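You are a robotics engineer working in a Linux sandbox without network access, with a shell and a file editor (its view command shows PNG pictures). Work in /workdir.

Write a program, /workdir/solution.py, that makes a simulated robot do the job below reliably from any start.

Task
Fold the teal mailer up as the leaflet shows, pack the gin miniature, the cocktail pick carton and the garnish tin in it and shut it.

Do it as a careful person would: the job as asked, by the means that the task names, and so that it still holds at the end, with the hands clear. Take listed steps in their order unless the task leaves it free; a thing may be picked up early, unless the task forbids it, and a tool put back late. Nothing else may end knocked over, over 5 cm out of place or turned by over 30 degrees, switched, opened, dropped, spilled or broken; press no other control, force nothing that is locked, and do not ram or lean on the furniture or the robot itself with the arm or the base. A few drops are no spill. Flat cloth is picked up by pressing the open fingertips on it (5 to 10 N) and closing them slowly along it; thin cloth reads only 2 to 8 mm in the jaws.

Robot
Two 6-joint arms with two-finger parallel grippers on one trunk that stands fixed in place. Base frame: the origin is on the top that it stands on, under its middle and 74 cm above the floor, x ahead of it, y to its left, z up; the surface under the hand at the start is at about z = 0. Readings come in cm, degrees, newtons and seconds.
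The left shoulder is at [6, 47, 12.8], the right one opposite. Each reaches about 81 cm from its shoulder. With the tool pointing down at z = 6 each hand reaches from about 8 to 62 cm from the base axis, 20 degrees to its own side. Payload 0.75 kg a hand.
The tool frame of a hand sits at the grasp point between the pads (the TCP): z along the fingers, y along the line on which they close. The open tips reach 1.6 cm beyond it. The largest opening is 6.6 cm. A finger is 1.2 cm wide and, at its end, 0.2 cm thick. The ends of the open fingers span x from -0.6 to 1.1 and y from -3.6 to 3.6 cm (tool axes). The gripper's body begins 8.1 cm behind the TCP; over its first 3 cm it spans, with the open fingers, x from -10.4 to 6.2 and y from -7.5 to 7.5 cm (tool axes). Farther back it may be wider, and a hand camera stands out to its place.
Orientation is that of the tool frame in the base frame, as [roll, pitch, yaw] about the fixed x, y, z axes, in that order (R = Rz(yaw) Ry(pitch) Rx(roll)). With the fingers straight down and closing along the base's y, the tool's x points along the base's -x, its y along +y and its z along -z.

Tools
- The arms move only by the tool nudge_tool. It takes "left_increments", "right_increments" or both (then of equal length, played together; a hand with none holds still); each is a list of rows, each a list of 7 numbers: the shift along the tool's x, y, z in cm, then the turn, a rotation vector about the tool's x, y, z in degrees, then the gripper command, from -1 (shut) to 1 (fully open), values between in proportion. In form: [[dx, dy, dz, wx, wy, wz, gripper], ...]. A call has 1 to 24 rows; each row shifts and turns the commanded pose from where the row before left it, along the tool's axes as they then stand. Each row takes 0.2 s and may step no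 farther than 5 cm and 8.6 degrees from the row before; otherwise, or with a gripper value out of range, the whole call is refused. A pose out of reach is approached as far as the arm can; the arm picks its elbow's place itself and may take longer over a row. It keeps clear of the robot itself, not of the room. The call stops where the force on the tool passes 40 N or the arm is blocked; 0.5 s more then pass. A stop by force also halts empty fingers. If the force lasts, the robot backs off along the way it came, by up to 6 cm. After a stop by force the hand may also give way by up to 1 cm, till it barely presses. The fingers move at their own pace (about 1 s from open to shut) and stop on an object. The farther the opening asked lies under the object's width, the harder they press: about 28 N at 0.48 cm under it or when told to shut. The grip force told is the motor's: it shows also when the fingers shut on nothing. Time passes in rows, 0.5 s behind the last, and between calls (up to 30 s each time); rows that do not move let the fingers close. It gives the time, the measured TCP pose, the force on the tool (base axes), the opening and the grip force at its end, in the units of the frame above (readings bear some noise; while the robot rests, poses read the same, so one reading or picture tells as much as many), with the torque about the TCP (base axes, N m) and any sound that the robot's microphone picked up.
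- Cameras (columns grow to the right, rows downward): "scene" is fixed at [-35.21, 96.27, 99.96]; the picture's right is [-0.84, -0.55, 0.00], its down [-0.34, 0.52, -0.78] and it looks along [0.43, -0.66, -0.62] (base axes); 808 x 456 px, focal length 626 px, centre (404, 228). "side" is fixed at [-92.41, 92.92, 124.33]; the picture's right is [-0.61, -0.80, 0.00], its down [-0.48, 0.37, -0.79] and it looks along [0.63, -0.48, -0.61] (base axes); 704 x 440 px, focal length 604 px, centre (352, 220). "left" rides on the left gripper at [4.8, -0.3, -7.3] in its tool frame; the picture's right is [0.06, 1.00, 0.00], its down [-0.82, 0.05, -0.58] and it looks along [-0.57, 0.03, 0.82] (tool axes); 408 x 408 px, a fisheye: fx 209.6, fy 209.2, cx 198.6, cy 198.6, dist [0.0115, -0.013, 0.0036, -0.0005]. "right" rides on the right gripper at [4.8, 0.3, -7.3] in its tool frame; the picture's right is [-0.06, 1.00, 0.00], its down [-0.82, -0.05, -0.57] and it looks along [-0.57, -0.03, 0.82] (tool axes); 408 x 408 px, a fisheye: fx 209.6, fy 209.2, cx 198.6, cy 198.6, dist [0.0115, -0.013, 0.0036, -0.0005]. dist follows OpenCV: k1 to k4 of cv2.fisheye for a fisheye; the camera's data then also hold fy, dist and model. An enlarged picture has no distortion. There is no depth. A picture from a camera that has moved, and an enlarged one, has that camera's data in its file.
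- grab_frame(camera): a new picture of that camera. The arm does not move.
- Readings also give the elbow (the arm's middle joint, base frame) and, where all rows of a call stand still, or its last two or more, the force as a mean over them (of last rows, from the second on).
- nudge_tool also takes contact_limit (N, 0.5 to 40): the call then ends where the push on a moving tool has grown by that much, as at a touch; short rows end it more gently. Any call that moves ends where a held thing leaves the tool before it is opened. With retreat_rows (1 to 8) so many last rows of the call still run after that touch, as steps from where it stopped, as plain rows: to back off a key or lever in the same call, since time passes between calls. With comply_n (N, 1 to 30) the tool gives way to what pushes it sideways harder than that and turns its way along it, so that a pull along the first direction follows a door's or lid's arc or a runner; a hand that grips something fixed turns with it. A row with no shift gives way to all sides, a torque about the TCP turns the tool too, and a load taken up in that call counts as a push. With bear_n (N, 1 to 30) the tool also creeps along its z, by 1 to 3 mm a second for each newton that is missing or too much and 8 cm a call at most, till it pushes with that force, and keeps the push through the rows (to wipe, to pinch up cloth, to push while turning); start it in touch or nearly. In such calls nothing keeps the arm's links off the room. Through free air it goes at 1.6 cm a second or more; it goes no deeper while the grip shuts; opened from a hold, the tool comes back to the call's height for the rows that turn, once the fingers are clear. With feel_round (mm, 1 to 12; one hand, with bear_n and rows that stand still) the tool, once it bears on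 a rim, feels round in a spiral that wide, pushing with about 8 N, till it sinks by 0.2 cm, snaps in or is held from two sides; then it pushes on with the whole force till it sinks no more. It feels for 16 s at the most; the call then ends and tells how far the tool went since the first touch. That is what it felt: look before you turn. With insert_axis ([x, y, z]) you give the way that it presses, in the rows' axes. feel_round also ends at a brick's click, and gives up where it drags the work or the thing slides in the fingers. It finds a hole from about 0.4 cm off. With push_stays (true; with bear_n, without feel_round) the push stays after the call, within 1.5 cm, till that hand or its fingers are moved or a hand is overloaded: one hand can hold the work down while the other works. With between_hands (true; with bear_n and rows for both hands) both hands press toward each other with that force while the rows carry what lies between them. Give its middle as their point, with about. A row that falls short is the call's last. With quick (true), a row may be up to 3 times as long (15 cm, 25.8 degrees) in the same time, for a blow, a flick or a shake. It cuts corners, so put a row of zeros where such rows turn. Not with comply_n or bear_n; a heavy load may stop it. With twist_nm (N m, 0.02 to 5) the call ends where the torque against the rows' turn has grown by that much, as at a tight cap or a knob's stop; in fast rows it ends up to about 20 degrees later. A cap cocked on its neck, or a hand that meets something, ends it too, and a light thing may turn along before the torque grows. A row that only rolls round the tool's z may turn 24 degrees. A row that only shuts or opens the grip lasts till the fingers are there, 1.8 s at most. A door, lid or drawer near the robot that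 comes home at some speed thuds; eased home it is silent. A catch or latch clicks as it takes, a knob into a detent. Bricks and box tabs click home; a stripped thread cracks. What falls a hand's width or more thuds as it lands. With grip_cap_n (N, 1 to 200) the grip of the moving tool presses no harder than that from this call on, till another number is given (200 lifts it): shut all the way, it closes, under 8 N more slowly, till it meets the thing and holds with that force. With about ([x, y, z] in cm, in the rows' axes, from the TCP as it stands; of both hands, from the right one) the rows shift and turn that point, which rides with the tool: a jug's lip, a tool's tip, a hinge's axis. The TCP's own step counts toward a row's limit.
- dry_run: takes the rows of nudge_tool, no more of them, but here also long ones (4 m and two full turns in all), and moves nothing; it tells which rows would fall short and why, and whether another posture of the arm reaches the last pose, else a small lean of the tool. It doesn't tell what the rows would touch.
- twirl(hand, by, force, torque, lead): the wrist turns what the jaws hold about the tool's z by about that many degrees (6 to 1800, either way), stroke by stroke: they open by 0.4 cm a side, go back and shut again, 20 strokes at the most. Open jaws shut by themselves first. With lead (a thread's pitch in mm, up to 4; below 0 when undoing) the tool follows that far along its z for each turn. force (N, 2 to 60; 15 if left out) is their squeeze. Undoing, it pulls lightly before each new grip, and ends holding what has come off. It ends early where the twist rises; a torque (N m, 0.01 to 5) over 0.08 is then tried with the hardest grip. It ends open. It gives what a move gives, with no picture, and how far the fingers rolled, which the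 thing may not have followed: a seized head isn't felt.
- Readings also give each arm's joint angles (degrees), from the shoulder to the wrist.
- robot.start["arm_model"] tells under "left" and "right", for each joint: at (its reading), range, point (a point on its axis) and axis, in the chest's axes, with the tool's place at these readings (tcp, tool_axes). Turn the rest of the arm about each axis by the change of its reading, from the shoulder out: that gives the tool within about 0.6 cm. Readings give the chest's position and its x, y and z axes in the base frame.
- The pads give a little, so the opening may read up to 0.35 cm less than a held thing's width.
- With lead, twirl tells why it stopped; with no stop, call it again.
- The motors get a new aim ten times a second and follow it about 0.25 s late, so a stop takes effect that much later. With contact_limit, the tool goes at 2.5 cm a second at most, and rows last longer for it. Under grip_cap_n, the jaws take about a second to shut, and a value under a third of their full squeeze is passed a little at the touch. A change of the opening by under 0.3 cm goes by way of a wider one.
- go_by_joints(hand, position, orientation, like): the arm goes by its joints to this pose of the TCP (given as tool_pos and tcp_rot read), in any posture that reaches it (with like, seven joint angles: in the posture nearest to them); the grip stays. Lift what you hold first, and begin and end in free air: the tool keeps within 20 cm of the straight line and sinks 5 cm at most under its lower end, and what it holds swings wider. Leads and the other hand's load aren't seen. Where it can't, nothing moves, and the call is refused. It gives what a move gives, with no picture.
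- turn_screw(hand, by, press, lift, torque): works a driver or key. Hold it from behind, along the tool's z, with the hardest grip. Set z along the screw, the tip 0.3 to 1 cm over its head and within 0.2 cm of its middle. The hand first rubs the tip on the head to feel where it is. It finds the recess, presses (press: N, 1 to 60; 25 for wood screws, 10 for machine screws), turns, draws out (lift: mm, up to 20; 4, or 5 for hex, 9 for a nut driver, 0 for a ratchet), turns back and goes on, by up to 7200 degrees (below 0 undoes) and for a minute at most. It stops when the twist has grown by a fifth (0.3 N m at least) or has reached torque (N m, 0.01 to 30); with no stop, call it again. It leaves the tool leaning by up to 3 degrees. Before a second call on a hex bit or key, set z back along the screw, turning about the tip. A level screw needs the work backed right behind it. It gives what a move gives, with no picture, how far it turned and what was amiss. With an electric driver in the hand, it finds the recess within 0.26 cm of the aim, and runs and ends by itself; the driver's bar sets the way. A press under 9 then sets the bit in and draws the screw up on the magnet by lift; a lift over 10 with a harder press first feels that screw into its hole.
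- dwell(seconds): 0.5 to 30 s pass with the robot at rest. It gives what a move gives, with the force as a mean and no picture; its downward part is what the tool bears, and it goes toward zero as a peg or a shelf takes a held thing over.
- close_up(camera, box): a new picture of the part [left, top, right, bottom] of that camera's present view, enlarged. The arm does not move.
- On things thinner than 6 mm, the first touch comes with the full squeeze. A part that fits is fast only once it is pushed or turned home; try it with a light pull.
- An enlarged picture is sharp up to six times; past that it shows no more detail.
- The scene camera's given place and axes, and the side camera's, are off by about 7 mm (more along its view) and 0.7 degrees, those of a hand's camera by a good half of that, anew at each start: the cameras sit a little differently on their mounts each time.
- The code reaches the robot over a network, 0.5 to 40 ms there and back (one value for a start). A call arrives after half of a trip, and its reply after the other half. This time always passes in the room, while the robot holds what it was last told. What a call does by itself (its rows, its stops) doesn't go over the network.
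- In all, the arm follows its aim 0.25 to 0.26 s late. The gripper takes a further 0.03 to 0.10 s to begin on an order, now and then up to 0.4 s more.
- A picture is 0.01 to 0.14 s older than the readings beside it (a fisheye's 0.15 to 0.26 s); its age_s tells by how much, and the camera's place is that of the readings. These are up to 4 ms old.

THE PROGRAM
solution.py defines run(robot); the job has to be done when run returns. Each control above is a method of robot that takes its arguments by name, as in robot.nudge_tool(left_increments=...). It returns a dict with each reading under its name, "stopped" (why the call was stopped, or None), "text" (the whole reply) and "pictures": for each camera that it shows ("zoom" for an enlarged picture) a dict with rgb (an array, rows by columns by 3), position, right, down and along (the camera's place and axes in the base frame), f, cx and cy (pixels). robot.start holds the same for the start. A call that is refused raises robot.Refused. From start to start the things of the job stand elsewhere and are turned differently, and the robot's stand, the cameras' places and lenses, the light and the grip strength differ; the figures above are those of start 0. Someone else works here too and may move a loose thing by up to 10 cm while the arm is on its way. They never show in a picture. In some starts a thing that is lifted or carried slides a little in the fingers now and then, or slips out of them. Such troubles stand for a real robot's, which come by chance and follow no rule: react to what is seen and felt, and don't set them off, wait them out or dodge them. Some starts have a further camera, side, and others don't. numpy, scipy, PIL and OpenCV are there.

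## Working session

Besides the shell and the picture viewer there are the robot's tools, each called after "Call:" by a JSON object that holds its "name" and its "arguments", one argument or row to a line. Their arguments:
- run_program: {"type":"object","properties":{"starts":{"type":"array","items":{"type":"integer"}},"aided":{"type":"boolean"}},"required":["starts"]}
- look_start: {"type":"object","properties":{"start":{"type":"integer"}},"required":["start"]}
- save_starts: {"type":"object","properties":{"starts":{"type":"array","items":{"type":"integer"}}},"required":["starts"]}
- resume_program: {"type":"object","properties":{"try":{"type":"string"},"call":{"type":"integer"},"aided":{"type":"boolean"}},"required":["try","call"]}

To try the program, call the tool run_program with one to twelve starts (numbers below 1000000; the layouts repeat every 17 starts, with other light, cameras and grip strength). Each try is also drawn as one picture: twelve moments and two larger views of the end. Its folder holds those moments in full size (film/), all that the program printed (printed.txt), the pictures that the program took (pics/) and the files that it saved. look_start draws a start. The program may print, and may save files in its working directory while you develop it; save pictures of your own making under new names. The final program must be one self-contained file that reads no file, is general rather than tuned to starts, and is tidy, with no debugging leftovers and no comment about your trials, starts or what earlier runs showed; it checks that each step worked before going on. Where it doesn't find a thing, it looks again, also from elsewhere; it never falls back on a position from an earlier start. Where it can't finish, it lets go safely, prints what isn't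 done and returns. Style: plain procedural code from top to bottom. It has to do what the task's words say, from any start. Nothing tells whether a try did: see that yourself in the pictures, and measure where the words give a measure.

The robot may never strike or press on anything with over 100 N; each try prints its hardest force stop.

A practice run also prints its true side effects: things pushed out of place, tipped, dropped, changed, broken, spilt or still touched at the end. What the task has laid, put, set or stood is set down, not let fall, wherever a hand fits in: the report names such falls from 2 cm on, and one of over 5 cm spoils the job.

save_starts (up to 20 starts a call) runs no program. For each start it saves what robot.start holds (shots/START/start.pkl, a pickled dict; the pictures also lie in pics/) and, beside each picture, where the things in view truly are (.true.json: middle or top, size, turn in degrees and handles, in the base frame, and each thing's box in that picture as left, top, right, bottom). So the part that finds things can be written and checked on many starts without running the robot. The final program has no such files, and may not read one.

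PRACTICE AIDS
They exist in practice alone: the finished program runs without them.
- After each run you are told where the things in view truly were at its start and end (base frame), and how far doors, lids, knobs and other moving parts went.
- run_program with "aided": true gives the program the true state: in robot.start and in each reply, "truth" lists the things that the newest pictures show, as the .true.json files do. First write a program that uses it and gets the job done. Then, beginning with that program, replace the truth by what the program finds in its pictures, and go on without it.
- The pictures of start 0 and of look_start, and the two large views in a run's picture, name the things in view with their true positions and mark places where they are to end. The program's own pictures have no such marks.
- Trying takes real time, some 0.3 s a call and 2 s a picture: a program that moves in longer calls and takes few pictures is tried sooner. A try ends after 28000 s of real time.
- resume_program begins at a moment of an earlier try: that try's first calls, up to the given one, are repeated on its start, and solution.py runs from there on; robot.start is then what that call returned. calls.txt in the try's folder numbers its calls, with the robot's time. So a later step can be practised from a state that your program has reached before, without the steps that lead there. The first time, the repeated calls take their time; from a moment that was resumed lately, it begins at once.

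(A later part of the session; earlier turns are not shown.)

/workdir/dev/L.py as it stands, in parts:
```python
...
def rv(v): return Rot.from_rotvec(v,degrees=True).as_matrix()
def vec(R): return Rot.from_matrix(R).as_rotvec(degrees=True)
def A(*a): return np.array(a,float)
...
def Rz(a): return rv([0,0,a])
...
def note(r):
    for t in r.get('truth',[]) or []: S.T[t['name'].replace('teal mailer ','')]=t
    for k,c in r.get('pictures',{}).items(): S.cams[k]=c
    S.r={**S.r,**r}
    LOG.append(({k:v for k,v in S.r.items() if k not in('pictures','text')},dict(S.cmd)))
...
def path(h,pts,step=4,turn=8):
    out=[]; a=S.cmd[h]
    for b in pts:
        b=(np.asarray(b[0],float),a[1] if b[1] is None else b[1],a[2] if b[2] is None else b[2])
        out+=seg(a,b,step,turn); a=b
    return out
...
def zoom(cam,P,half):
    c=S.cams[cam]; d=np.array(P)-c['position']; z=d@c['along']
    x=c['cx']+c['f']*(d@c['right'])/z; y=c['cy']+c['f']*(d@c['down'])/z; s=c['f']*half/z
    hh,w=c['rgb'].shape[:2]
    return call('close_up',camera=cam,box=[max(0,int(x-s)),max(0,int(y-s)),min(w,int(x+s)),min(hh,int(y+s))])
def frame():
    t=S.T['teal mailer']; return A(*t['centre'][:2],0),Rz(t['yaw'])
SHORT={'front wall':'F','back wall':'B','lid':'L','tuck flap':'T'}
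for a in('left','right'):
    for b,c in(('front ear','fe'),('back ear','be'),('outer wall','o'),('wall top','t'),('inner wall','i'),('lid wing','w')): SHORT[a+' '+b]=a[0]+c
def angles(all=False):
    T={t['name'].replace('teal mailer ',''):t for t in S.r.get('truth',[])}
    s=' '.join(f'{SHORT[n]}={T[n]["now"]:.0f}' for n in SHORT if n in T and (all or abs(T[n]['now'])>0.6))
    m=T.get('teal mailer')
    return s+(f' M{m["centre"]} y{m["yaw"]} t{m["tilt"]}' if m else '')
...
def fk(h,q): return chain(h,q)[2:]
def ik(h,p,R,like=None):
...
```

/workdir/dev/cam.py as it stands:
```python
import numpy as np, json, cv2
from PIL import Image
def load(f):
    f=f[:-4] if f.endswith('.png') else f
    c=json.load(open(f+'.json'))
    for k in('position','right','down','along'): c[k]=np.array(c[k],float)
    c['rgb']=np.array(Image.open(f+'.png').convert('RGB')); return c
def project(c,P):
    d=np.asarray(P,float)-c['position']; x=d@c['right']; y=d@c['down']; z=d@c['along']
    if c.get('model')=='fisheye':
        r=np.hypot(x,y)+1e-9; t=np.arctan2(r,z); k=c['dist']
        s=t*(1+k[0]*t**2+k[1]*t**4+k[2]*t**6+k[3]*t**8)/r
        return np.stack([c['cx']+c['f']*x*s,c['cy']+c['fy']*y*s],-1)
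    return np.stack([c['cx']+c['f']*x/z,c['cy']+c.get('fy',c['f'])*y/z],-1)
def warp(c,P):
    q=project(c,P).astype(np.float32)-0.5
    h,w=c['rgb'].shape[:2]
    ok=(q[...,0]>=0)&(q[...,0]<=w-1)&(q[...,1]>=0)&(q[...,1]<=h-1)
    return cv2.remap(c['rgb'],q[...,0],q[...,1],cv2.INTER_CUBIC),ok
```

```bash
cd /workdir; python3 - <<'E'
import sys; sys.path.insert(0,'/workdir/dev')
from L import *
from cam import *
tiles=[]
for run in('007_start4','007_start5','007_start7'):
    out,O,M=pickle.load(open(f'/workdir/runs/{run}/cal.pkl','rb'))
    for h in H:
        I=np.array([o[4]['rgb'] for o in out if o[0]==h]).astype(float).max(3)
        im=np.percentile(I,80,axis=0)
        o=[o for o in out if o[0]==h][0]; c=o[4]; pm,Rm=o[3]
        Rc=np.stack([c['right'],c['down'],c['along']],1)
        print(run,h,Rm.T@(c['position']-pm),(Rm.T@Rc).T.ravel().round(3).tolist(),c['f'],c['fy'],c['cx'],c['cy'],c['dist'].tolist(),c['rgb'].shape)
        t=cv2.resize(im[125:215,60:330].astype(np.uint8),None,fx=3,fy=3,interpolation=cv2.INTER_CUBIC); t=cv2.cvtColor(t,cv2.COLOR_GRAY2RGB)
        for x in(-.6,.6):
          for y in(-3.3,3.3):
            q=(project(c,pm+Rm@A(x,y,1.6))-[60,125])*3; cv2.circle(t,(int(q[0]),int(q[1])),3,(255,0,0),-1)
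        tiles.append(t)
Image.fromarray(np.vstack([np.hstack(tiles[i:i+2]) for i in(0,2,4)])).save('pics/m.png')
E
```

```text
007_start4 left [ 4.89 -0.31 -7.33] [0.059, 0.998, -0.0, -0.817, 0.049, -0.575, -0.574, 0.034, 0.818] 209.6 209.2 198.6 198.6 [0.0115, -0.013, 0.0036, -0.0005] (408, 408, 3)
007_start4 right [ 4.75  0.38 -7.25] [-0.06, 0.998, 0.001, -0.816, -0.049, -0.575, -0.574, -0.036, 0.818] 209.6 209.2 198.6 198.6 [0.0115, -0.013, 0.0036, -0.0005] (408, 408, 3)
007_start5 left [ 4.81 -0.48 -7.32] [0.059, 0.998, -0.001, -0.816, 0.048, -0.576, -0.575, 0.035, 0.818] 209.6 209.2 198.6 198.6 [0.0115, -0.013, 0.0036, -0.0005] (408, 408, 3)
007_start5 right [ 4.83  0.41 -7.21] [-0.059, 0.998, 0.001, -0.817, -0.048, -0.575, -0.574, -0.035, 0.818] 209.6 209.2 198.6 198.6 [0.0115, -0.013, 0.0036, -0.0005] (408, 408, 3)
007_start7 left [ 4.64 -0.25 -7.32] [0.06, 0.998, 0.001, -0.816, 0.049, -0.576, -0.575, 0.033, 0.817] 209.6 209.2 198.6 198.6 [0.0115, -0.013, 0.0036, -0.0005] (408, 408, 3)
007_start7 right [ 4.77  0.2  -7.27] [-0.061, 0.998, 0.0, -0.817, -0.049, -0.575, -0.574, -0.035, 0.818] 209.6 209.2 198.6 198.6 [0.0115, -0.013, 0.0036, -0.0005] (408, 408, 3)
```

View /workdir/pics/m.png

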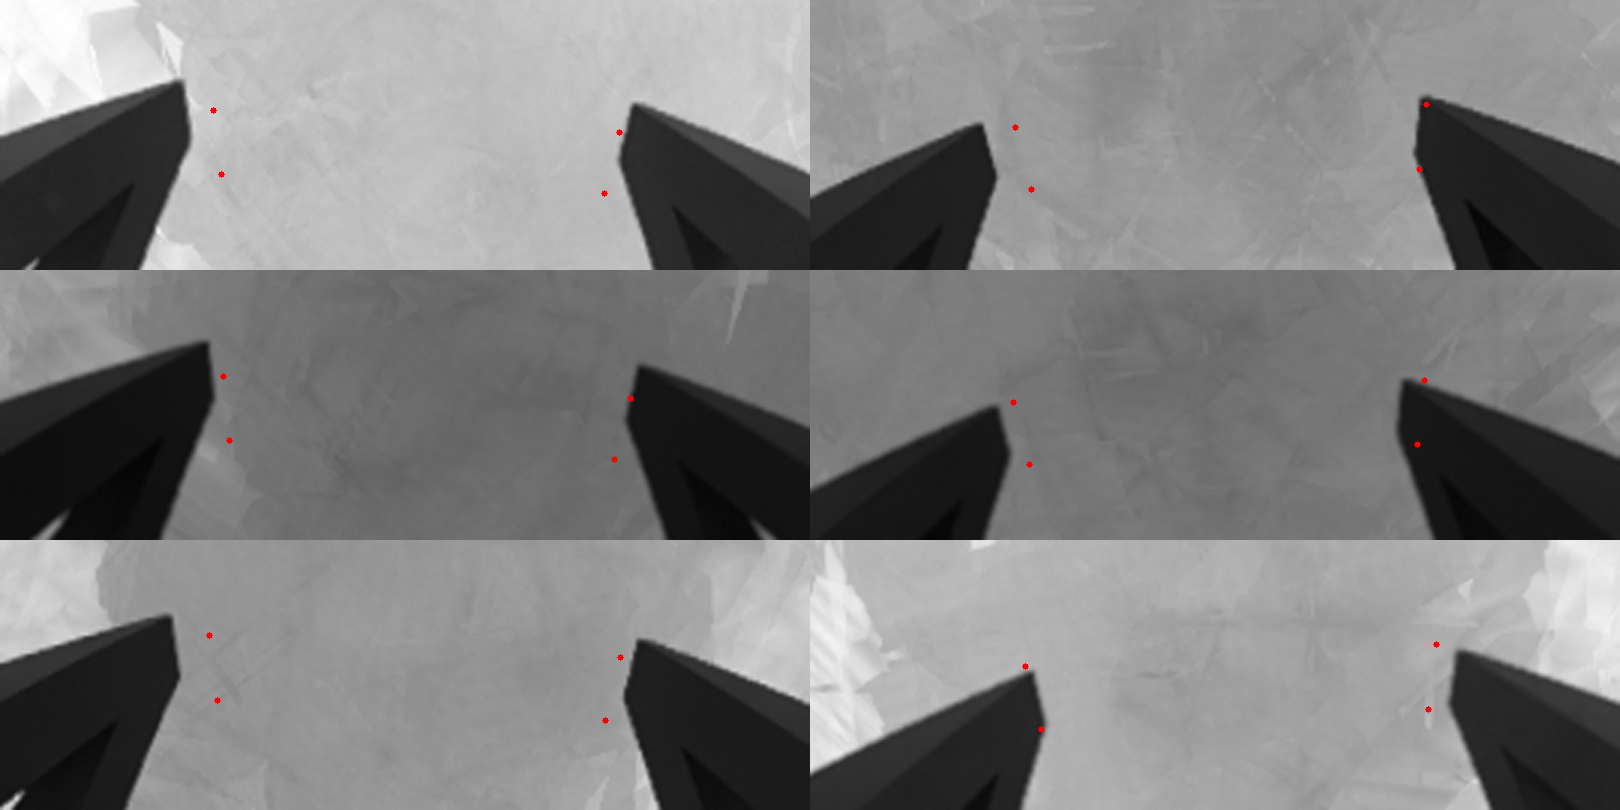

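```bash
cd /workdir; cat > dev/fit3.py <<'E'
import sys; sys.path.insert(0,'/workdir/dev')
from L import *
from cam import *
from scipy.optimize import least_squares
from scipy import ndimage as ndi
ALL=pickle.load(open('/workdir/dev/cal.pkl','rb'))
def rays(c,q):
    q=np.asarray(q,float); x=(q[...,0]-c['cx'])/c['f']; y=(q[...,1]-c['cy'])/c['fy']; r=np.hypot(x,y)+1e-9; t=r.copy(); k=c['dist']
    for i in range(6): t=r/(1+k[0]*t**2+k[1]*t**4+k[2]*t**6+k[3]*t**8)
    return np.stack([x/r*np.sin(t),y/r*np.sin(t),np.cos(t)],-1)
def corners(im):
    out=[]
    for s,(x0,x1) in((-1,(70,190)),(1,(205,325))):
        w=ndi.zoom(im[120:225,x0:x1],4,order=1,grid_mode=True,mode='nearest'); lo,hi=np.percentile(w,8),np.percentile(w,70)
        m=(w<(lo+hi)/2+0.08*(hi-lo)).astype(np.uint8); m=ndi.binary_fill_holes(m).astype(np.uint8)
        cn=max(cv2.findContours(m,cv2.RETR_EXTERNAL,cv2.CHAIN_APPROX_NONE)[0],key=len)[:,0]; P=(cn+.5)/4+[x0,120]
        a=P[np.argmax(P@[-s*0.6,-1])]; b=P[np.argmax(P@[-s,0.03])]
        lines=[]
        for sel in((np.linalg.norm(P-a,axis=1)>3)&(np.linalg.norm(P-a,axis=1)<22)&((P[:,0]-a[0])*s>2),(P[:,1]>a[1]+2.5)&(P[:,1]<b[1]-2.5)&(np.abs(P[:,0]-b[0])<6),(P[:,1]>b[1]+3)&(np.linalg.norm(P-b,axis=1)<22)&(np.abs(P[:,0]-b[0])<12)):
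            c=P[sel].mean(0); n=np.linalg.svd(P[sel]-c)[2][1]; lines.append((n,n@c))
        for i in(0,1): out.append(np.linalg.solve([lines[i][0],lines[i+1][0]],[lines[i][1],lines[i+1][1]]))
    return np.array(out)
for run,L in ALL.items():
  out,O,M=pickle.load(open(f'/workdir/runs/{run}/cal.pkl','rb'))
  for h in H:
    D=[dict(q=ik(h,pm,Rm,q),cp=Rm.T@(p0-pm),cR=Rm.T@R0,p=p,R=R) for (hh,q,qc,pm,Rm,p0,R0,p,R,n,e,F) in L if hh==h]
    cp=np.mean([d['cp'] for d in D],0); cR=Rot.from_matrix([d['cR'] for d in D]).mean().as_matrix()
    def res(x):
        o=[]
        for d in D:
            p,R=fk(h,d['q']+x[:6]); p=p+R@(cp+x[6:9]); R=R@rv(x[9:12])@cR
            pt=d['p']+np.cross(A(0,0,np.radians(x[14])),d['p']-A(29,7,0))+A(x[12],x[13],0); Rt=Rz(x[14])@d['R']
            dR=Rt@R.T; lever=R[:,2]*20
            o.append(np.r_[pt+dR@lever-p-lever,vec(dR)*0.2])
        return np.r_[np.ravel(o),x[:6]*.01,x[6:9]*.05,x[9:12]*.05,x[12:14],x[14]*.2]
    r=least_squares(res,np.zeros(15),loss='cauchy',f_scale=.05); x=r.x
    I=np.array([o[4]['rgb'] for o in out if o[0]==h]).astype(float).max(3); c=[o for o in out if o[0]==h][0][4]
    Q=corners(np.percentile(I,80,axis=0)); d=rays(c,Q)@(rv(x[9:12])@cR).T; p=cp+x[6:9]
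    P=p+d*((1.6-p[2])/d[:,2])[:,None]
    print(run,h,x[:6],p,x[9:12],P[:,:2].ravel())
E
python3 dev/fit3.py
```

```text
007_start4 left [-0.42 -0.3   0.36  1.13 -2.65 -2.65] [ 4.32 -0.13 -6.59] [-0.14 -0.32 -0.09] [ 0.83 -3.29 -0.16 -3.27  0.87  3.31 -0.16  3.3 ]
007_start4 right [ 0.02 -0.29  0.14  3.29 -2.84  3.45] [ 4.65  0.68 -6.69] [-0.06 -0.39  0.07] [ 0.86 -3.3  -0.17 -3.29  0.87  3.34 -0.2   3.33]
007_start5 left [ 0.49  0.09 -0.13  0.4   1.69  1.61] [ 4.35 -0.37 -7.11] [-0.11  0.02  0.06] [ 0.86 -3.31 -0.15 -3.29  0.88  3.33 -0.15  3.33]
007_start5 right [ 0.38  0.47 -0.57 -1.11  0.77 -0.41] [ 5.11  0.76 -7.39] [-0.06  0.19 -0.05] [ 0.86 -3.28 -0.2  -3.29  0.9   3.34 -0.13  3.33]
007_start7 left [-0.68  0.15  0.35  1.73  1.61  1.55] [ 4.1  -0.08 -6.29] [-0.11 -0.08  0.05] [ 0.87 -3.29 -0.16 -3.29  0.87  3.28 -0.16  3.28]
007_start7 right [ 0.13 -0.21  0.43 -0.51  0.91  1.06] [ 4.91  0.   -7.01] [-0.01  0.38  0.06] [ 0.87 -3.28 -0.15 -3.27  0.89  3.36 -0.14  3.34]
```

```bash
cd /workdir; mkdir -p src; cat > src/a_base.py <<'E'
import warnings

import cv2
import numpy as np
from scipy import ndimage as ndi
from scipy.optimize import least_squares
from scipy.spatial.transform import Rotation

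warnings.filterwarnings("ignore", message="Gimbal lock")

HANDS = ("left", "right")
SIDE = {"left": 1, "right": -1}
X, Y, Z = np.eye(3)


class GiveUp(Exception):
    """The job cannot be carried on."""


class S:
    """What the program knows at the moment."""


def A(*a):
    return np.array(a, float)


def unit(v):
    v = np.asarray(v, float)
    return v / np.linalg.norm(v)


def sin(a):
    return np.sin(np.radians(a))


def cos(a):
    return np.cos(np.radians(a))


def wrap(a):
    return (a + 180) % 360 - 180


def rv(v):
    """Rotation matrix of a rotation vector in degrees."""
    a = np.sqrt(v[0] ** 2 + v[1] ** 2 + v[2] ** 2)
    if a < 1e-12:
        return np.eye(3)
    K = np.array([[0, -v[2], v[1]], [v[2], 0, -v[0]], [-v[1], v[0], 0]]) / a
    return np.eye(3) + sin(a) * K + (1 - cos(a)) * K @ K


def vec(R):
    return Rotation.from_matrix(R).as_rotvec(degrees=True)


def Rz(a):
    return rv(Z * a)


def tool(z, y):
    """Tool orientation with the fingers along z, closing as nearly as can be along y."""
    z = unit(z)
    y = unit(np.asarray(y, float) - z * (z @ np.asarray(y, float)))
    return np.stack([np.cross(y, z), y, z], 1)


DOWN = tool(-Z, Y)

# ---------------------------------------------------------------- the arms

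UPPER_ARM = A(5.955, 0, 30)
FOREARM = 30.0
WRIST_TO_TCP = 20.0
JOINT_RANGE = np.array([[-175, 175], [-104, 70], [2, 178], [-175, 175], [-105, 126], [-175, 175]], float)
TIP = A(0.35, 0, 1.6)


def shoulder(h):
    return A(6, 47 * SIDE[h], 12.8)


def chain(h, q):
    """Points on the joints' axes, the axes, and the TCP pose."""
    s = shoulder(h)
    R1 = rv(Z * q[0])
    e = s + R1 @ rv(Y * q[1]) @ UPPER_ARM
    R3 = R1 @ rv(Y * (q[1] + q[2] - 90))
    w = e + R3[:, 0] * FOREARM
    R4 = R3 @ rv(X * q[3])
    R6 = R4 @ rv(Y * q[4]) @ rv(X * q[5])
    R = np.stack([-R6[:, 2], R6[:, 1], R6[:, 0]], 1)
    axes = np.array([Z, R1[:, 1], R1[:, 1], R3[:, 0], R4[:, 1], R6[:, 0]])
    return np.array([s, s, e, e, w, w]), axes, w + R6[:, 0] * WRIST_TO_TCP, R


def fk(h, q):
    return chain(h, q)[2:]


def ik(h, p, R, like=None):
    """Joint angles for a TCP pose, nearest to like; None where it is out of reach."""
    w = np.asarray(p) - WRIST_TO_TCP * R[:, 2] - shoulder(h)
    d, upper = np.linalg.norm(w), np.linalg.norm(UPPER_ARM)
    if d > upper + FOREARM - 0.05 or d < 5:
        return None
    rise = np.degrees(np.arcsin(w[2] / d))
    a = np.degrees(np.arccos((upper ** 2 + d * d - FOREARM ** 2) / (2 * upper * d)))
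    b = np.degrees(np.arccos((FOREARM ** 2 + d * d - upper ** 2) / (2 * FOREARM * d)))
    q0 = np.degrees(np.arctan2(w[1], w[0]))
    q1 = 90 - rise - a - np.degrees(np.arctan2(UPPER_ARM[0], UPPER_ARM[2]))
    q2 = b - rise + 90 - q1
    W = (Rz(q0) @ rv(Y * (q1 + q2 - 90))).T @ np.stack([R[:, 2], R[:, 1], -R[:, 0]], 1)
    q3, q4, q5 = np.degrees([np.arctan2(W[1, 0], -W[2, 0]), np.arccos(np.clip(W[0, 0], -1, 1)),
                             np.arctan2(W[0, 1], W[0, 2])])
    both = [A(q0, q1, q2, q3, q4, q5), A(q0, q1, q2, wrap(q3 + 180), -q4, wrap(q5 + 180))]
    if like is None:
        return both[0]
    return min(both, key=lambda q: np.abs(q - like)[3:].sum())


def margin(q):
    return -99 if q is None else min((q - JOINT_RANGE[:, 0]).min(), (JOINT_RANGE[:, 1] - q).min())


def weight_torque(h, q):
    """About the torque that the arm's weight puts on each joint, N m."""
    P, axes, p, R = chain(h, q)
    links = [(0.79, 1, P[1] + (P[2] - P[1]) * 0.68), (0.32, 2, P[2] + (P[4] - P[2]) * 0.35),
             (0.41, 3, P[2] + (P[4] - P[2]) * 0.84), (0.115, 4, P[4] + R[:, 2] * 4.7),
             (0.68, 5, P[4] + R @ A(-2.2, 0, 10.5))]
    return np.array([sum(np.cross(c - P[j], -Z * 0.0981 * m) @ axes[j] for m, k, c in links if k >= j)
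                     for j in range(6)])


def read_pose(h):
    return A(*S.r[h + "_tool_pos"]), Rotation.from_euler("xyz", S.r[h + "_tcp_rot"], degrees=True).as_matrix()


def read_joints(h):
    q, m = S.r[h + "_joint angles"], -SIDE[h]
    q = A(m * q[0], q[1], q[3], m * q[4], q[5], m * q[6])
    fine = ik(h, *read_pose(h), q)
    return fine if fine is not None and np.abs(fine - q).max() < 1 else q


def pose(h):
    """Where the TCP truly is."""
    return fk(h, read_joints(h) + S.offset[h])
E
cat > src/b_cam.py <<'E'


# ---------------------------------------------------------------- cameras

def camera_pose(c):
    u, _, v = np.linalg.svd(np.stack([c["right"], c["down"], c["along"]], 1))
    return np.array(c["position"], float), u @ v


def project(c, at, P):
    """Pixels of points for the camera c standing at the pose at."""
    d = (np.asarray(P, float) - at[0]) @ at[1]
    x, y, z = d[..., 0], d[..., 1], d[..., 2]
    if "dist" in c:
        r = np.hypot(x, y) + 1e-9
        t, k = np.arctan2(r, z), c["dist"]
        s = t * (1 + k[0] * t ** 2 + k[1] * t ** 4 + k[2] * t ** 6 + k[3] * t ** 8) / r
    else:
        s = 1 / np.maximum(z, 1e-3)
    return np.stack([c["cx"] + c["f"] * x * s, c["cy"] + c.get("fy", c["f"]) * y * s], -1)


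def rays(c, at, px):
    px = np.asarray(px, float)
    x, y = (px[..., 0] - c["cx"]) / c["f"], (px[..., 1] - c["cy"]) / c.get("fy", c["f"])
    if "dist" not in c:
        return np.stack([x, y, np.ones_like(x)], -1) @ at[1].T
    r = np.hypot(x, y) + 1e-9
    t, k = r, c["dist"]
    for _ in range(6):
        t = r / (1 + k[0] * t ** 2 + k[1] * t ** 4 + k[2] * t ** 6 + k[3] * t ** 8)
    return np.stack([x / r * np.sin(t), y / r * np.sin(t), np.cos(t)], -1) @ at[1].T


def sample(image, px):
    return ndi.map_coordinates(image, [px[..., 1] - 0.5, px[..., 0] - 0.5], order=1, cval=0)


def hand_camera(h, q, offset=None, mount=None):
    offset = S.offset[h] if offset is None else offset
    mount = S.mount[h] if mount is None else mount
    p, R = fk(h, q + offset)
    return p + R @ mount[0], R @ mount[1]


def snap(camera):
    """A new picture, with the camera's corrected pose under "at"."""
    c = dict(call("grab_frame", camera=camera)["pictures"][camera])
    if camera in HANDS:
        c["hand"], c["q"] = camera, read_joints(camera)
        c["at"] = hand_camera(camera, c["q"])
    else:
        c["at"] = S.fixed.get(camera, camera_pose(c))
    return c


# ---------------------------------------------------------------- the flat blank
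# Mailer frame: origin under the middle of the floor panel, u to the right, v toward the lid, z up.

HALF_OUTLINE = [(0, -9.65), (0.45, -9.75), (0.85, -10.05), (1.07, -10.7), (8.33, -10.7), (8.33, -10.52),
                (10.75, -10.4), (13.27, -9.0), (13.27, -5.97), (12.87, -5.55), (12.87, -5.42), (13.98, -5.42),
                (13.98, -5.15), (19.67, -4.82), (19.67, 4.82), (13.98, 5.15), (13.98, 5.42), (12.87, 5.42),
                (12.87, 5.55), (13.27, 5.97), (13.27, 9), (10.75, 10.4), (8.33, 10.52), (8.33, 10.75),
                (7.76, 10.75), (7.76, 10.97), (8.3, 11.05), (9, 11.35), (10, 12.1), (11, 13.25), (11.7, 14.3),
                (12.3, 15.35), (12.3, 19.1), (7.76, 20.7), (7.76, 21.2), (7.3, 21.2), (7.3, 23.9), (7.2, 24.6),
                (6.7, 25.4), (5.9, 25.9), (5.1, 26.07)]
OUTLINE = np.array(HALF_OUTLINE + [(-u, v) for u, v in HALF_OUTLINE[:0:-1]])


def edge_samples(polygon, step=0.4):
    """Points along a counter-clockwise polygon, with its outward normals."""
    P, N = [], []
    for a, b in zip(polygon, np.roll(polygon, -1, 0)):
        length = np.linalg.norm(b - a)
        if length < 0.7:
            continue
        t = (b - a) / length
        for s in np.linspace(0.25, length - 0.25, max(1, int(length / step))):
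            P.append([*(a + t * s), 0.12])
            N.append([t[1], -t[0], 0])
    return np.array(P), np.array(N)


EDGE, EDGE_NORMAL = edge_samples(OUTLINE)


def teal_score(c):
    """Above zero on the teal card, below zero on the wood, about zero on what is black or grey."""
    if "teal" not in c:
        rgb = c["rgb"].astype(np.float32)
        c["teal"] = rgb[..., 1] - rgb[..., 0]
    return c["teal"]


def find_edges(c, at, P, N, T, reach):
    """Where the card's edge against the wood lies near each point P (outward normal N, tangent T)."""
    px = project(c, at, P)
    t = project(c, at, P + 0.05 * T) - px
    m = np.stack([t[:, 1], -t[:, 0]], 1) / (np.linalg.norm(t, axis=1)[:, None] + 1e-9)
    m *= np.sign((m * (project(c, at, P + 0.05 * N) - px)).sum(1))[:, None]
    s = np.arange(-reach - 2, reach + 2.01, 0.5)
    v = sample(teal_score(c), px[:, None] + s[None, :, None] * m[:, None])
    fits = (v[:, :-8] > 18) & (v[:, 8:] < -12)
    drop = np.where(fits, (v[:, 3:-5] - v[:, 5:-3]) * (1 - 0.3 * np.abs(s[4:-4]) / reach), -1)
    k, i = drop.argmax(1), np.arange(len(P))
    w = v[i[:, None], k[:, None] + np.arange(9)]
    inside = np.clip((w - w[:, -1:]) / (w[:, :1] - w[:, -1:] + 1e-9), 0, 1)
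    return drop[i, k] > 0, px + (s[k] + (inside.sum(1) - 0.5) * 0.5)[:, None] * m, m


def blank_edges(c, at, box, reach):
    M = Rz(box[2])
    N = EDGE_NORMAL @ M.T
    good, px, m = find_edges(c, at, A(*box[:2], 0) + EDGE @ M.T, N, np.cross(N, Z), reach)
    return EDGE[good], px[good], m[good]


def edge_errors(c, at, box, found):
    P, px, m = found
    return ((project(c, at, A(*box[:2], 0) + P @ Rz(box[2]).T) - px) * m).sum(1)


def align_camera(c, box, first=24):
    """The camera pose from which the blank at box looks as in the picture, and the edges found."""
    at, found = c["at"], None
    for reach in [r for r in (24, 18, 12, 8, 5) if r <= first] + [3, 3]:
        found = blank_edges(c, at, box, reach)
        if len(found[0]) < 30:
            return None

        def moved(x):
            return at[0] + x[:3], rv(x[3:]) @ at[1]

        at = moved(least_squares(lambda x: np.r_[edge_errors(c, moved(x), box, found), x[:3] * reach ** 2 / 300],
                                 np.zeros(6), loss="cauchy", f_scale=max(0.5, reach / 6)).x)
    errors = np.abs(edge_errors(c, at, box, found))
    if np.mean(errors < 0.8) < 0.75:
        return None
    return at, tuple(a[errors < 1] for a in found)


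# ---------------------------------------------------------------- self-calibration

TIP_CORNERS = np.array([[0.87, -3.3, 1.6], [-0.16, -3.3, 1.6], [0.87, 3.32, 1.6], [-0.16, 3.32, 1.6]])


def fingertip_corners(views):
    """Pixels of the four corners of the open fingertips, from several pictures of one hand camera."""
    image = np.percentile([c["rgb"].max(2) for c in views], 80, axis=0)
    corners = []
    for s, x0, x1 in ((-1, 70, 190), (1, 205, 325)):
        w = ndi.zoom(image[120:225, x0:x1], 4, order=1, grid_mode=True, mode="nearest")
        dark, bright = np.percentile(w, [8, 70])
        mask = ndi.binary_fill_holes(w < dark + 0.58 * (bright - dark)).astype(np.uint8)
        P = (max(cv2.findContours(mask, cv2.RETR_EXTERNAL, cv2.CHAIN_APPROX_NONE)[0], key=len)[:, 0] + 0.5) / 4
        P = P + [x0, 120]
        a, b = P[np.argmax(P @ [-0.6 * s, -1])], P[np.argmax(P @ [-s, 0.03])]
        from_a, from_b = np.linalg.norm(P - a, axis=1), np.linalg.norm(P - b, axis=1)
        lines = []
        for part in ((from_a > 3) & (from_a < 22) & ((P[:, 0] - a[0]) * s > 2),
                     (P[:, 1] > a[1] + 2.5) & (P[:, 1] < b[1] - 2.5) & (np.abs(P[:, 0] - b[0]) < 6),
                     (P[:, 1] > b[1] + 3) & (from_b < 22) & (np.abs(P[:, 0] - b[0]) < 12)):
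            if part.sum() < 12:
                return None
            middle = P[part].mean(0)
            normal = np.linalg.svd(P[part] - middle)[2][1]
            lines.append((normal, normal @ middle))
        for i in (0, 1):
            corners.append(np.linalg.lstsq(np.array([lines[i][0], lines[i + 1][0]]),
                                           A(lines[i][1], lines[i + 1][1]), rcond=None)[0])
    return np.array(corners)


def calibrate(views):
    """Fit the joints' offsets, the hand cameras' mounts and the blank's place to pictures of the flat blank."""
    tips = {h: fingertip_corners([c for c in views if c["hand"] == h]) for h in HANDS}

    def unpack(x):
        offset = {h: x[12 * i:12 * i + 6] for i, h in enumerate(HANDS)}
        mount = {h: (S.given_mount[h][0] + x[12 * i + 6:12 * i + 9], rv(x[12 * i + 9:12 * i + 12]) @ S.given_mount[h][1])
                 for i, h in enumerate(HANDS)}
        return offset, mount, S.box + x[24:]

    def errors(x):
        offset, mount, box = unpack(x)
        out = [edge_errors(c, hand_camera(c["hand"], c["q"], offset[c["hand"]], mount[c["hand"]]), box, c["found"])
               for c in views]
        for h in HANDS:
            if tips[h] is not None:
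                lens = next(c for c in views if c["hand"] == h)
                out.append(4 * (project(lens, mount[h], TIP_CORNERS) - tips[h]).ravel())
        return np.concatenate(out)

    spread = np.r_[np.tile([0.7, 0.7, 0.7, 3, 3, 3, 0.5, 0.5, 0.5, 0.3, 0.3, 0.3], 2), 5, 5, 10]
    x = least_squares(lambda x: np.r_[errors(x), x / spread], np.zeros(27), loss="soft_l1", f_scale=3).x
    x = least_squares(lambda x: np.r_[errors(x), x / spread], x, loss="cauchy", f_scale=1).x
    error = np.median(np.abs(errors(x)))
    S.offset, S.mount, S.box = unpack(x)
    return error
E
cat > src/c_move.py <<'E'


# ---------------------------------------------------------------- moving

def call(name, **arguments):
    reply = getattr(S.robot, name)(**arguments)
    S.r = {**S.r, **reply}
    return reply


def begin(robot):
    S.robot, S.r, S.fixed = robot, dict(robot.start), {}
    S.offset = {h: np.zeros(6) for h in HANDS}
    S.sent = {h: read_pose(h) for h in HANDS}
    S.aim = {h: (*read_pose(h), 1.0) for h in HANDS}
    S.lag = {h: LAG.copy() for h in HANDS}
    S.given_mount = {}
    for h in HANDS:
        (p, R), at = read_pose(h), camera_pose(robot.start["pictures"][h])
        S.given_mount[h] = (R.T @ (at[0] - p), R.T @ at[1])
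    S.mount = dict(S.given_mount)


LAG = np.array([[0.1, 0], [0.0, 0], [0.0, 0], [0.0, 0], [0.0, 0], [0.0, 0]])


def joint_lag(h, q):
    """How far each joint stays behind its command for its friction, degrees."""
    return S.lag[h][:, 0] + S.lag[h][:, 1] * np.abs(weight_torque(h, q))


def line(a, b, step=3.0, turn=7.0, rows=1):
    """Waypoints (place, orientation, grip) from a to b."""
    w, d = vec(a[1].T @ b[1]), b[0] - a[0]
    n = int(max(rows, np.ceil(np.linalg.norm(d) / step - 1e-6), np.ceil(np.linalg.norm(w) / turn - 1e-6)))
    return [(a[0] + d * i / n, a[1] @ rv(w * i / n), b[2]) for i in range(1, n + 1)]


def route(h, stops, step=3.0, turn=7.0):
    """Waypoints from the hand's present aim through the stops; None in a stop keeps what was."""
    out, a = [], S.aim[h]
    for b in stops:
        b = tuple(old if new is None else new for old, new in zip(a, b))
        out += line(a, b, step, turn)
        a = b
    return out


def commands(h, waypoints):
    """The poses to send so that the true tool follows the waypoints despite offsets and friction."""
    q = read_joints(h)
    sent = ik(h, *S.sent[h], q)
    lead = np.zeros(6) if sent is None else sent - q
    out = []
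    for p, R, g in waypoints:
        want = ik(h, p, R, q + S.offset[h])
        if want is None:
            raise GiveUp("a pose is out of the %s arm's reach" % h)
        want = want - S.offset[h]
        lag = joint_lag(h, want)
        moves = np.abs(want - q) > 0.06
        lead = np.where(moves, np.sign(want - q) * lag, np.clip(lead, -0.7 * lag, 0.7 * lag))
        q = np.where(moves, want, q)
        out.append((*fk(h, q + lead), g))
    return out


def play(paths, **options):
    """Run waypoints for one hand or both together. Returns why it was stopped, or None."""
    n = max(len(p) for p in paths.values())
    paths = {h: p + [p[-1]] * (n - len(p)) for h, p in paths.items()}
    while n:
        wanted = {h: commands(h, p[:24]) for h, p in paths.items()}
        rows, last, done = {h: [] for h in paths}, {h: (*S.sent[h], None) for h in paths}, 0
        for i in range(min(n, 24)):
            k = max(len(line(last[h], wanted[h][i], 4.9, 8.5)) for h in paths)
            if done and len(rows[next(iter(rows))]) + k > 24:
                break
            for h in paths:
                for b in line(last[h], wanted[h][i], 4.9, 8.5, k):
                    a = last[h]
                    rows[h].append([*map(float, a[1].T @ (b[0] - a[0])), *map(float, vec(a[1].T @ b[1])), float(b[2])])
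                    last[h] = b
            done += 1
        reply = call("nudge_tool", **{h + "_increments": rows[h] for h in paths}, **options)
        for h in paths:
            S.sent[h], S.aim[h] = last[h][:2], paths[h][done - 1]
        if reply["stopped"]:
            for h in paths:
                S.sent[h], S.aim[h] = read_pose(h), (*pose(h), S.aim[h][2])
            return reply["stopped"]
        paths, n = {h: p[done:] for h, p in paths.items()}, n - done
    return None


def go(h, p=None, R=None, g=None, step=3.0, turn=7.0, **options):
    return play({h: route(h, [(p, R, g)], step, turn)}, **options)


def settle(*hands, within=0.12, tries=2):
    """Take out what is left of the difference between the hands and their aims."""
    for _ in range(tries):
        off = [h for h in hands if np.linalg.norm(pose(h)[0] - S.aim[h][0]) > within]
        if off:
            play({h: [S.aim[h]] for h in off})


def swing(h, p, R, g=None):
    """Go to a pose through free air, along a straight line in joint angles."""
    return play({h: swing_route(h, p, R, g)})


def swing_route(h, p, R, g=None, start=None):
    start = start or S.aim[h]
    a = ik(h, start[0], start[1], read_joints(h))
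    b = ik(h, p, R)
    if a is None or b is None:
        raise GiveUp("a pose is out of the %s arm's reach" % h)
    fine = [fk(h, a + (b - a) * s) for s in np.linspace(0, 1, 21)]
    n = max(max(np.linalg.norm(u[0] - v[0]) / 3.6, np.linalg.norm(vec(u[1].T @ v[1])) / 7) for u, v in zip(fine, fine[1:]))
    n = max(1, int(np.ceil(20 * n)))
    return [(*fk(h, a + (b - a) * i / n), start[2] if g is None else g) for i in range(1, n + 1)]


def at_box(u, v, z):
    return A(*S.box[:2], 0) + Rz(S.box[2]) @ A(u, v, z)


def in_box(p):
    return Rz(S.box[2]).T @ (p - A(*S.box[:2], 0))
E
cat > src/dbg.py <<'E'


# ---------------- dev helpers
import pickle, time
np.set_printoptions(precision=2, suppress=True, linewidth=200)
SHORT={'front wall':'F','back wall':'B','lid':'L','tuck flap':'T'}
for _a in('left','right'):
    for _b,_c in(('front ear','fe'),('back ear','be'),('outer wall','o'),('wall top','t'),('inner wall','i'),('lid wing','w')): SHORT[_a+' '+_b]=_a[0]+_c
_call=call
STATES={}
def state(): return pickle.dumps({k:v for k,v in vars(S).items() if not k.startswith('__') and k not in('robot','r','views')})
def call(name,**k):
    STATES[getattr(S,'n',0)]=state()
    r=_call(name,**k); S.n=getattr(S,'n',0)+1
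    if r.get('stopped'): print('  STOP',S.n,r['stopped'][:200])
    if 'sound' in r.get('text',''): print('  ',S.n,[l for l in r['text'].split('\n') if 'sound' in l])
    return r
def truth(): return {t['name'].replace('teal mailer ',''):t for t in S.r.get('truth',[]) or []}
def tbox():
    t=truth()['teal mailer']; return A(*t['centre'][:2],t['yaw'])
def angles(all=False):
    T=truth()
    s=' '.join(f'{SHORT[n]}={T[n]["now"]:.0f}' for n in SHORT if n in T and (all or abs(T[n]['now'])>0.6))
    m=T.get('teal mailer')
    return s+(f' M{m["centre"]}y{m["yaw"]:.0f}t{m["tilt"]}' if m else '')
def show(tag,hs=()):
    s=f'{tag} #{S.n} t={S.r["clock"]:.0f}'
    for h in hs:
        p,R=pose(h); s+=f' |{h[0]} {in_box(p+R@TIP)} e{Rz(S.box[2]).T@(p-S.aim[h][0])} F{np.round(Rz(S.box[2]).T@S.r[h+"_ft_force"]).astype(int)} g{S.r[h+"_finger_gap"]:.1f}'
    print(s,angles())
def zoom(cam,P,half):
    c=S.lens[cam]; x,y=project(c,camera_pose(c),P); s=c['f']*half/np.linalg.norm(P-c['position'])
    hh,w=c['shape'][:2]
    return call('close_up',camera=cam,box=[max(0,int(x-s)),max(0,int(y-s)),min(w,int(x+s)),min(hh,int(y+s))])
def dump():
    STATES[S.n]=state(); pickle.dump(STATES,open('states.pkl','wb'))
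def dev_begin(robot):
    begin(robot); S.n=0
    S.lens={k:{**{a:b for a,b in c.items() if a!='rgb'},'shape':c['rgb'].shape} for k,c in robot.start['pictures'].items()}
def dev_resume(robot,blob):
    import base64,zlib
    for k,v in pickle.loads(zlib.decompress(base64.b64decode(blob))).items(): setattr(S,k,v)
    S.robot=robot; S.r=dict(robot.start)
def run(robot):
    try:
        if BLOB: dev_resume(robot,BLOB)
        else: dev_begin(robot)
        main()
    except Exception:
        import traceback; print(traceback.format_exc()[-900:])
    dump()
E
cat > dev/mk.py <<'E'
#!/usr/bin/env python3
import sys,glob,pickle,base64,zlib,py_compile
src=''.join(open(f).read() for f in sorted(glob.glob('/workdir/src/?_*.py')))+open('/workdir/src/dbg.py').read()
open('/workdir/dev/L.py','w').write(src)
blob=None
if len(sys.argv)>2:
    St=pickle.load(open(f'/workdir/runs/{sys.argv[2]}/states.pkl','rb')); n=int(sys.argv[3]) if len(sys.argv)>3 else max(St)
    blob=base64.b64encode(zlib.compress(St[n])).decode(); print('resume at',n)
open('/workdir/solution.py','w').write(src+f'BLOB={blob!r}\n'+open(sys.argv[1]).read())
py_compile.compile('/workdir/solution.py',doraise=True)
E
chmod +x dev/mk.py
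cat > dev/cal0.py <<'E'
def cal_views():
    views=[]
    play({h:swing_route(h,A(30,35*SIDE[h],22),DOWN) for h in HANDS})
    for h in HANDS:
        p=at_box(0,2,13); d=unit((p-shoulder(h))*[1,1,0]); t=np.cross(Z,d)
        for dr,tilt,az,roll in((-6,0,0,0),(-2,35,90,70),(3,30,180,30),(0,35,270,-70),(-5,30,0,-20)):
            R=rv((t*cos(az)+d*sin(az))*-tilt)@tool(-Z,Rz(roll)@t)
            swing(h,p+d*dr,R); go(h)
            c=snap(h); f=align_camera(c,S.box)
            if f: c['found']=f[1]; views.append(c)
            print(h,None if not f else len(f[1][0]),end='; ')
        swing(h,A(30,35*SIDE[h],22),DOWN)
    t=time.time(); print(calibrate(views),S.offset,S.box,[S.mount[h][0] for h in HANDS],time.time()-t)
E
cat > dev/e5.py <<'E'
def main():
    S.box=tbox(); cal_views(); print('cal done',S.n)
    rng=np.random.default_rng(0); data=[]
    for k in range(5):
        base={}
        for h in HANDS:
            a=rng.uniform(0,360); R=rv(A(cos(a),sin(a),0)*rng.uniform(0,45))@Rz(rng.uniform(-90,90)-60*SIDE[h])@DOWN
            base[h]=(A(rng.uniform(26,44),SIDE[h]*rng.uniform(12,25),rng.uniform(12,16)),R)
        play({h:swing_route(h,*base[h]) for h in HANDS})
        q={h:ik(h,*base[h]) for h in HANDS}; sg=rng.choice([-1,1],6)
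        for dq,n in((3,8),(.5,1),(-3,8),(-.5,1),(3,2),(0,3),(-3,2)):
            paths={}
            for h in HANDS:
                paths[h]=[(*fk(h,q[h]+sg*dq*i/n),1.) for i in range(1,n+1)]; q[h]=q[h]+sg*dq
            play(paths)
            for h in HANDS:
                qm=read_joints(h); data.append((h,k,dq,n,sg,qm,ik(h,*S.sent[h],qm),S.r[h+'_ft_force'],S.r[h+'_moment']))
    pickle.dump(data,open('fr.pkl','wb'))
E
sed -i 's/LAG = np.array(\[\[0.1, 0\]/LAG = np.array([[0.0, 0]/' src/c_move.py
cat dev/cal0.py dev/e5.py > dev/_e.py; dev/mk.py dev/_e.py
```

```text
(no output)
```

Call:
{"name": "run_program", "arguments": {
  "starts": [4,5],
  "aided": true
}}

```text
start 4: the program ran to its end; ended at 10 s after 7 calls; force stops 0; side effects: none; picture: runs/008_start4/film.png
truly, at the start (base frame, cm): teal mailer middle [31.5, 5.6, 0.1], turned 90.0 degrees; gin miniature middle [30.1, -28.4, 1.0], turned 151.0 degrees; teal mailer inside top [31.1, 5.6, 0.2], turned 90.0 degrees; cocktail pick carton middle [35.3, 27.5, 1.0], turned -45.0 degrees; garnish tin middle [7.7, 33.7, 0.9], turned -108.0 degrees; teal mailer left outer wall middle [31.5, -5.7, 0.1], turned to -0.0 degrees (shut 90.0, open 0.0); teal mailer left back ear middle [23.6, -5.0, 0.1], turned to 0.0 degrees (shut 90.0, open 0.0); teal mailer left wall top middle [31.4, -8.6, 0.1], turned to 0.0 degrees (shut 90.0, open 0.0); teal mailer back wall middle [23.5, 5.7, 0.1], turned to -0.0 degrees (shut 90.0, open 0.0); teal mailer left inner wall middle [31.4, -11.5, 0.1], turned to 0.0 degrees (shut 90.0, open 0.0); teal mailer left front ear middle [39.3, -5.1, 0.1], turned to -0.0 degrees (shut 90.0, open 0.0); teal mailer front wall middle [39.6, 5.5,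 0.1], turned to 0.0 degrees (shut 90.0, open 0.0); teal mailer left lid wing middle [15.3, -4.0, 0.1], turned to 0.0 degrees (shut 90.0, open 0.0); teal mailer lid middle [15.6, 5.7, 0.1], turned to -0.0 degrees (shut 90.0, open 0.0); teal mailer right inner wall middle [31.7, 22.7, 0.1], turned to -0.0 degrees (shut 90.0, open 0.0); teal mailer right back ear middle [23.7, 16.3, 0.1], turned to 0.0 degrees (shut 90.0, open 0.0)
truly, at the end (base frame, cm): teal mailer middle [31.5, 5.6, 0.1], turned 90.0 degrees; gin miniature middle [30.1, -28.4, 1.0], turned 151.0 degrees; teal mailer inside top [31.1, 5.6, 0.2], turned 90.0 degrees; cocktail pick carton middle [35.3, 27.5, 1.0], turned -45.0 degrees; garnish tin middle [7.7, 33.7, 0.9], turned -108.0 degrees; teal mailer back wall middle [23.5, 5.7, 0.1], turned to -0.0 degrees (shut 90.0, open 0.0); teal mailer right back ear middle [23.7, 16.3, 0.1], turned to 0.0 degrees (shut 90.0, open 0.0); teal mailer right outer wall middle [31.6, 16.9, 0.1], turned to -0.0 degrees (shut 90.0, open 0.0); teal mailer front wall middle [39.6, 5.5, 0.1], turned to 0.0 degrees (shut 90.0, open 0.0); teal mailer lid middle [15.6, 5.7, 0.1], turned to -0.0 degrees (shut 90.0, open 0.0); teal mailer left back ear middle [23.6, -5.0, 0.1], turned to 0.0 degrees (shut 90.0, open 0.0); teal mailer right wall top middle [31.7, 19.8, 0.1], turned to -0.0 degrees (shut 90.0, open 0.0); teal mailer left outer wall middle [31.5, -5.7, 0.1], turned to -0.0 degrees (shut 90.0, open 0.0); teal mailer right front ear middle [39.5, 16.2, 0.1], turned to -0.0 degrees (shut 90.0, open 0.0); teal mailer right lid wing middle [15.5, 15.5, 0.1], turned to 0.0 degrees (shut 90.0, open 0.0); teal mailer right inner wall middle [31.7, 22.7, 0.1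], turned to -0.0 degrees (shut 90.0, open 0.0)
truly, parts that move: teal mailer left outer wall turns from 90 (shut) to 0 (open) degrees: -0 at the start, -0 to -0 on the way, -0 at the end; teal mailer left back ear turns from 90 (shut) to 0 (open) degrees: 0 at the start, 0 to 0 on the way, 0 at the end; teal mailer left wall top turns from 90 (shut) to 0 (open) degrees: 0 at the start, 0 to 0 on the way, 0 at the end; teal mailer back wall turns from 90 (shut) to 0 (open) degrees: -0 at the start, -0 to -0 on the way, -0 at the end; teal mailer left inner wall turns from 90 (shut) to 0 (open) degrees: 0 at the start, 0 to 0 on the way, 0 at the end; teal mailer left front ear turns from 90 (shut) to 0 (open) degrees: -0 at the start, -0 to -0 on the way, -0 at the end; teal mailer front wall turns from 90 (shut) to 0 (open) degrees: 0 at the start, 0 to 0 on the way, 0 at the end; teal mailer left lid wing turns from 90 (shut) to 0 (open) degrees: 0 at the start, 0 to 0 on the way, 0 at the end
left 245; left 257; Traceback (most recent call last):
  File "solution.py", line 527, in run
    main()
    ~~~~^^
  File "solution.py", line 546, in main
    S.box=tbox(); cal_views(); print('cal done',S.n)
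                  ~~~~~~~~~^^
  File "solution.py", line 539, in cal_views
    swing(h,p+d*dr,R); go(h)
    ~~~~~^^^^^^^^^^^^
  File "solution.py", line 459, in swing
    return play({h: swing_route(h, p, R, g)})
                    ~~~~~~~~~~~^^^^^^^^^^^^
  File "solution.py", line 467, in swing_route
    raise GiveUp("a pose is out of the %s arm's reach" % h)
<run_path>.GiveUp: a pose is out of the left arm's reach

start 5: the program ran to its end; ended at 10 s after 7 calls; force stops 0; side effects: none; picture: runs/008_start5/film.png
truly, at the start (base frame, cm): teal mailer middle [26.4, 5.8, 0.1], turned 99.0 degrees; gin miniature middle [28.0, -26.6, 1.0], turned 42.0 degrees; teal mailer inside top [26.0, 5.7, 0.2], turned 99.0 degrees; cocktail pick carton middle [8.3, 22.2, 0.9], turned -11.0 degrees; garnish tin middle [18.1, 36.9, 0.9], turned -39.0 degrees; teal mailer left outer wall middle [28.1, -5.4, 0.1], turned to -0.0 degrees (shut 90.0, open 0.0); teal mailer left front ear middle [35.8, -3.6, 0.1], turned to -0.0 degrees (shut 90.0, open 0.0); teal mailer left wall top middle [28.5, -8.3, 0.1], turned to 0.0 degrees (shut 90.0, open 0.0); teal mailer front wall middle [34.4, 7.0, 0.1], turned to 0.0 degrees (shut 90.0, open 0.0); teal mailer left back ear middle [20.2, -5.9, 0.1], turned to 0.0 degrees (shut 90.0, open 0.0); teal mailer left inner wall middle [29.0, -11.1, 0.1], turned to 0.0 degrees (shut 90.0, open 0.0); teal mailer back wall middle [18.5, 4.6, 0.1], turned to -0.0 degrees (shut 90.0, open 0.0); teal mailer right outer wall middle [24.8, 17.0, 0.1], turned to -0.0 degrees (shut 90.0, open 0.0); teal mailer right front ear middle [32.7, 17.5, 0.1], turned to -0.0 degrees (shut 90.0, open 0.0); teal mailer left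 lid wing middle [11.9, -6.2, 0.1], turned to 0.0 degrees (shut 90.0, open 0.0); teal mailer right inner wall middle [23.9, 22.7, 0.1], turned to 0.0 degrees (shut 90.0, open 0.0)
truly, at the end (base frame, cm): teal mailer middle [26.4, 5.8, 0.1], turned 99.0 degrees; gin miniature middle [28.0, -26.6, 1.0], turned 42.0 degrees; teal mailer inside top [26.0, 5.7, 0.2], turned 99.0 degrees; cocktail pick carton middle [8.3, 22.2, 0.9], turned -11.0 degrees; garnish tin middle [18.1, 36.9, 0.9], turned -39.0 degrees; teal mailer back wall middle [18.5, 4.6, 0.1], turned to -0.0 degrees (shut 90.0, open 0.0); teal mailer right outer wall middle [24.8, 17.0, 0.1], turned to -0.0 degrees (shut 90.0, open 0.0); teal mailer right back ear middle [17.1, 15.2, 0.1], turned to 0.0 degrees (shut 90.0, open 0.0); teal mailer front wall middle [34.4, 7.0, 0.1], turned to 0.0 degrees (shut 90.0, open 0.0); teal mailer right wall top middle [24.3, 19.9, 0.1], turned to 0.0 degrees (shut 90.0, open 0.0); teal mailer right front ear middle [32.7, 17.5, 0.1], turned to -0.0 degrees (shut 90.0, open 0.0); teal mailer lid middle [10.6, 3.4, 0.1], turned to -0.0 degrees (shut 90.0, open 0.0); teal mailer left outer wall middle [28.1, -5.4, 0.1], turned to -0.0 degrees (shut 90.0, open 0.0); teal mailer left back ear middle [20.2, -5.9, 0.1], turned to 0.0 degrees (shut 90.0, open 0.0); teal mailer right inner wall middle [23.9, 22.7, 0.1], turned to 0.0 degrees (shut 90.0, open 0.0); teal mailer right lid wing middle [9.0, 13.1, 0.1], turned to 0.0 degrees (shut 90.0, open 0.0)
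truly, parts that move: teal mailer left outer wall turns from 90 (shut) to 0 (open) degrees: -0 at the start, -0 to -0 on the way, -0 at the end; teal mailer left front ear turns from 90 (shut) to 0 (open) degrees: -0 at the start, -0 to -0 on the way, -0 at the end; teal mailer left wall top turns from 90 (shut) to 0 (open) degrees: 0 at the start, 0 to 0 on the way, 0 at the end; teal mailer front wall turns from 90 (shut) to 0 (open) degrees: 0 at the start, 0 to 0 on the way, 0 at the end; teal mailer left back ear turns from 90 (shut) to 0 (open) degrees: 0 at the start, 0 to 0 on the way, 0 at the end; teal mailer left inner wall turns from 90 (shut) to 0 (open) degrees: 0 at the start, 0 to 0 on the way, 0 at the end; teal mailer back wall turns from 90 (shut) to 0 (open) degrees: -0 at the start, -0 to -0 on the way, -0 at the end; teal mailer right outer wall turns from 90 (shut) to 0 (open) degrees: -0 at the start, -0 to -0 on the way, -0 at the end
left 219; left 208; Traceback (most recent call last):
  File "solution.py", line 527, in run
    main()
    ~~~~^^
  File "solution.py", line 546, in main
    S.box=tbox(); cal_views(); print('cal done',S.n)
                  ~~~~~~~~~^^
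  File "solution.py", line 539, in cal_views
    swing(h,p+d*dr,R); go(h)
    ~~~~~^^^^^^^^^^^^
  File "solution.py", line 459, in swing
    return play({h: swing_route(h, p, R, g)})
                    ~~~~~~~~~~~^^^^^^^^^^^^
  File "solution.py", line 467, in swing_route
    raise GiveUp("a pose is out of the %s arm's reach" % h)
<run_path>.GiveUp: a pose is out of the left arm's reach
```

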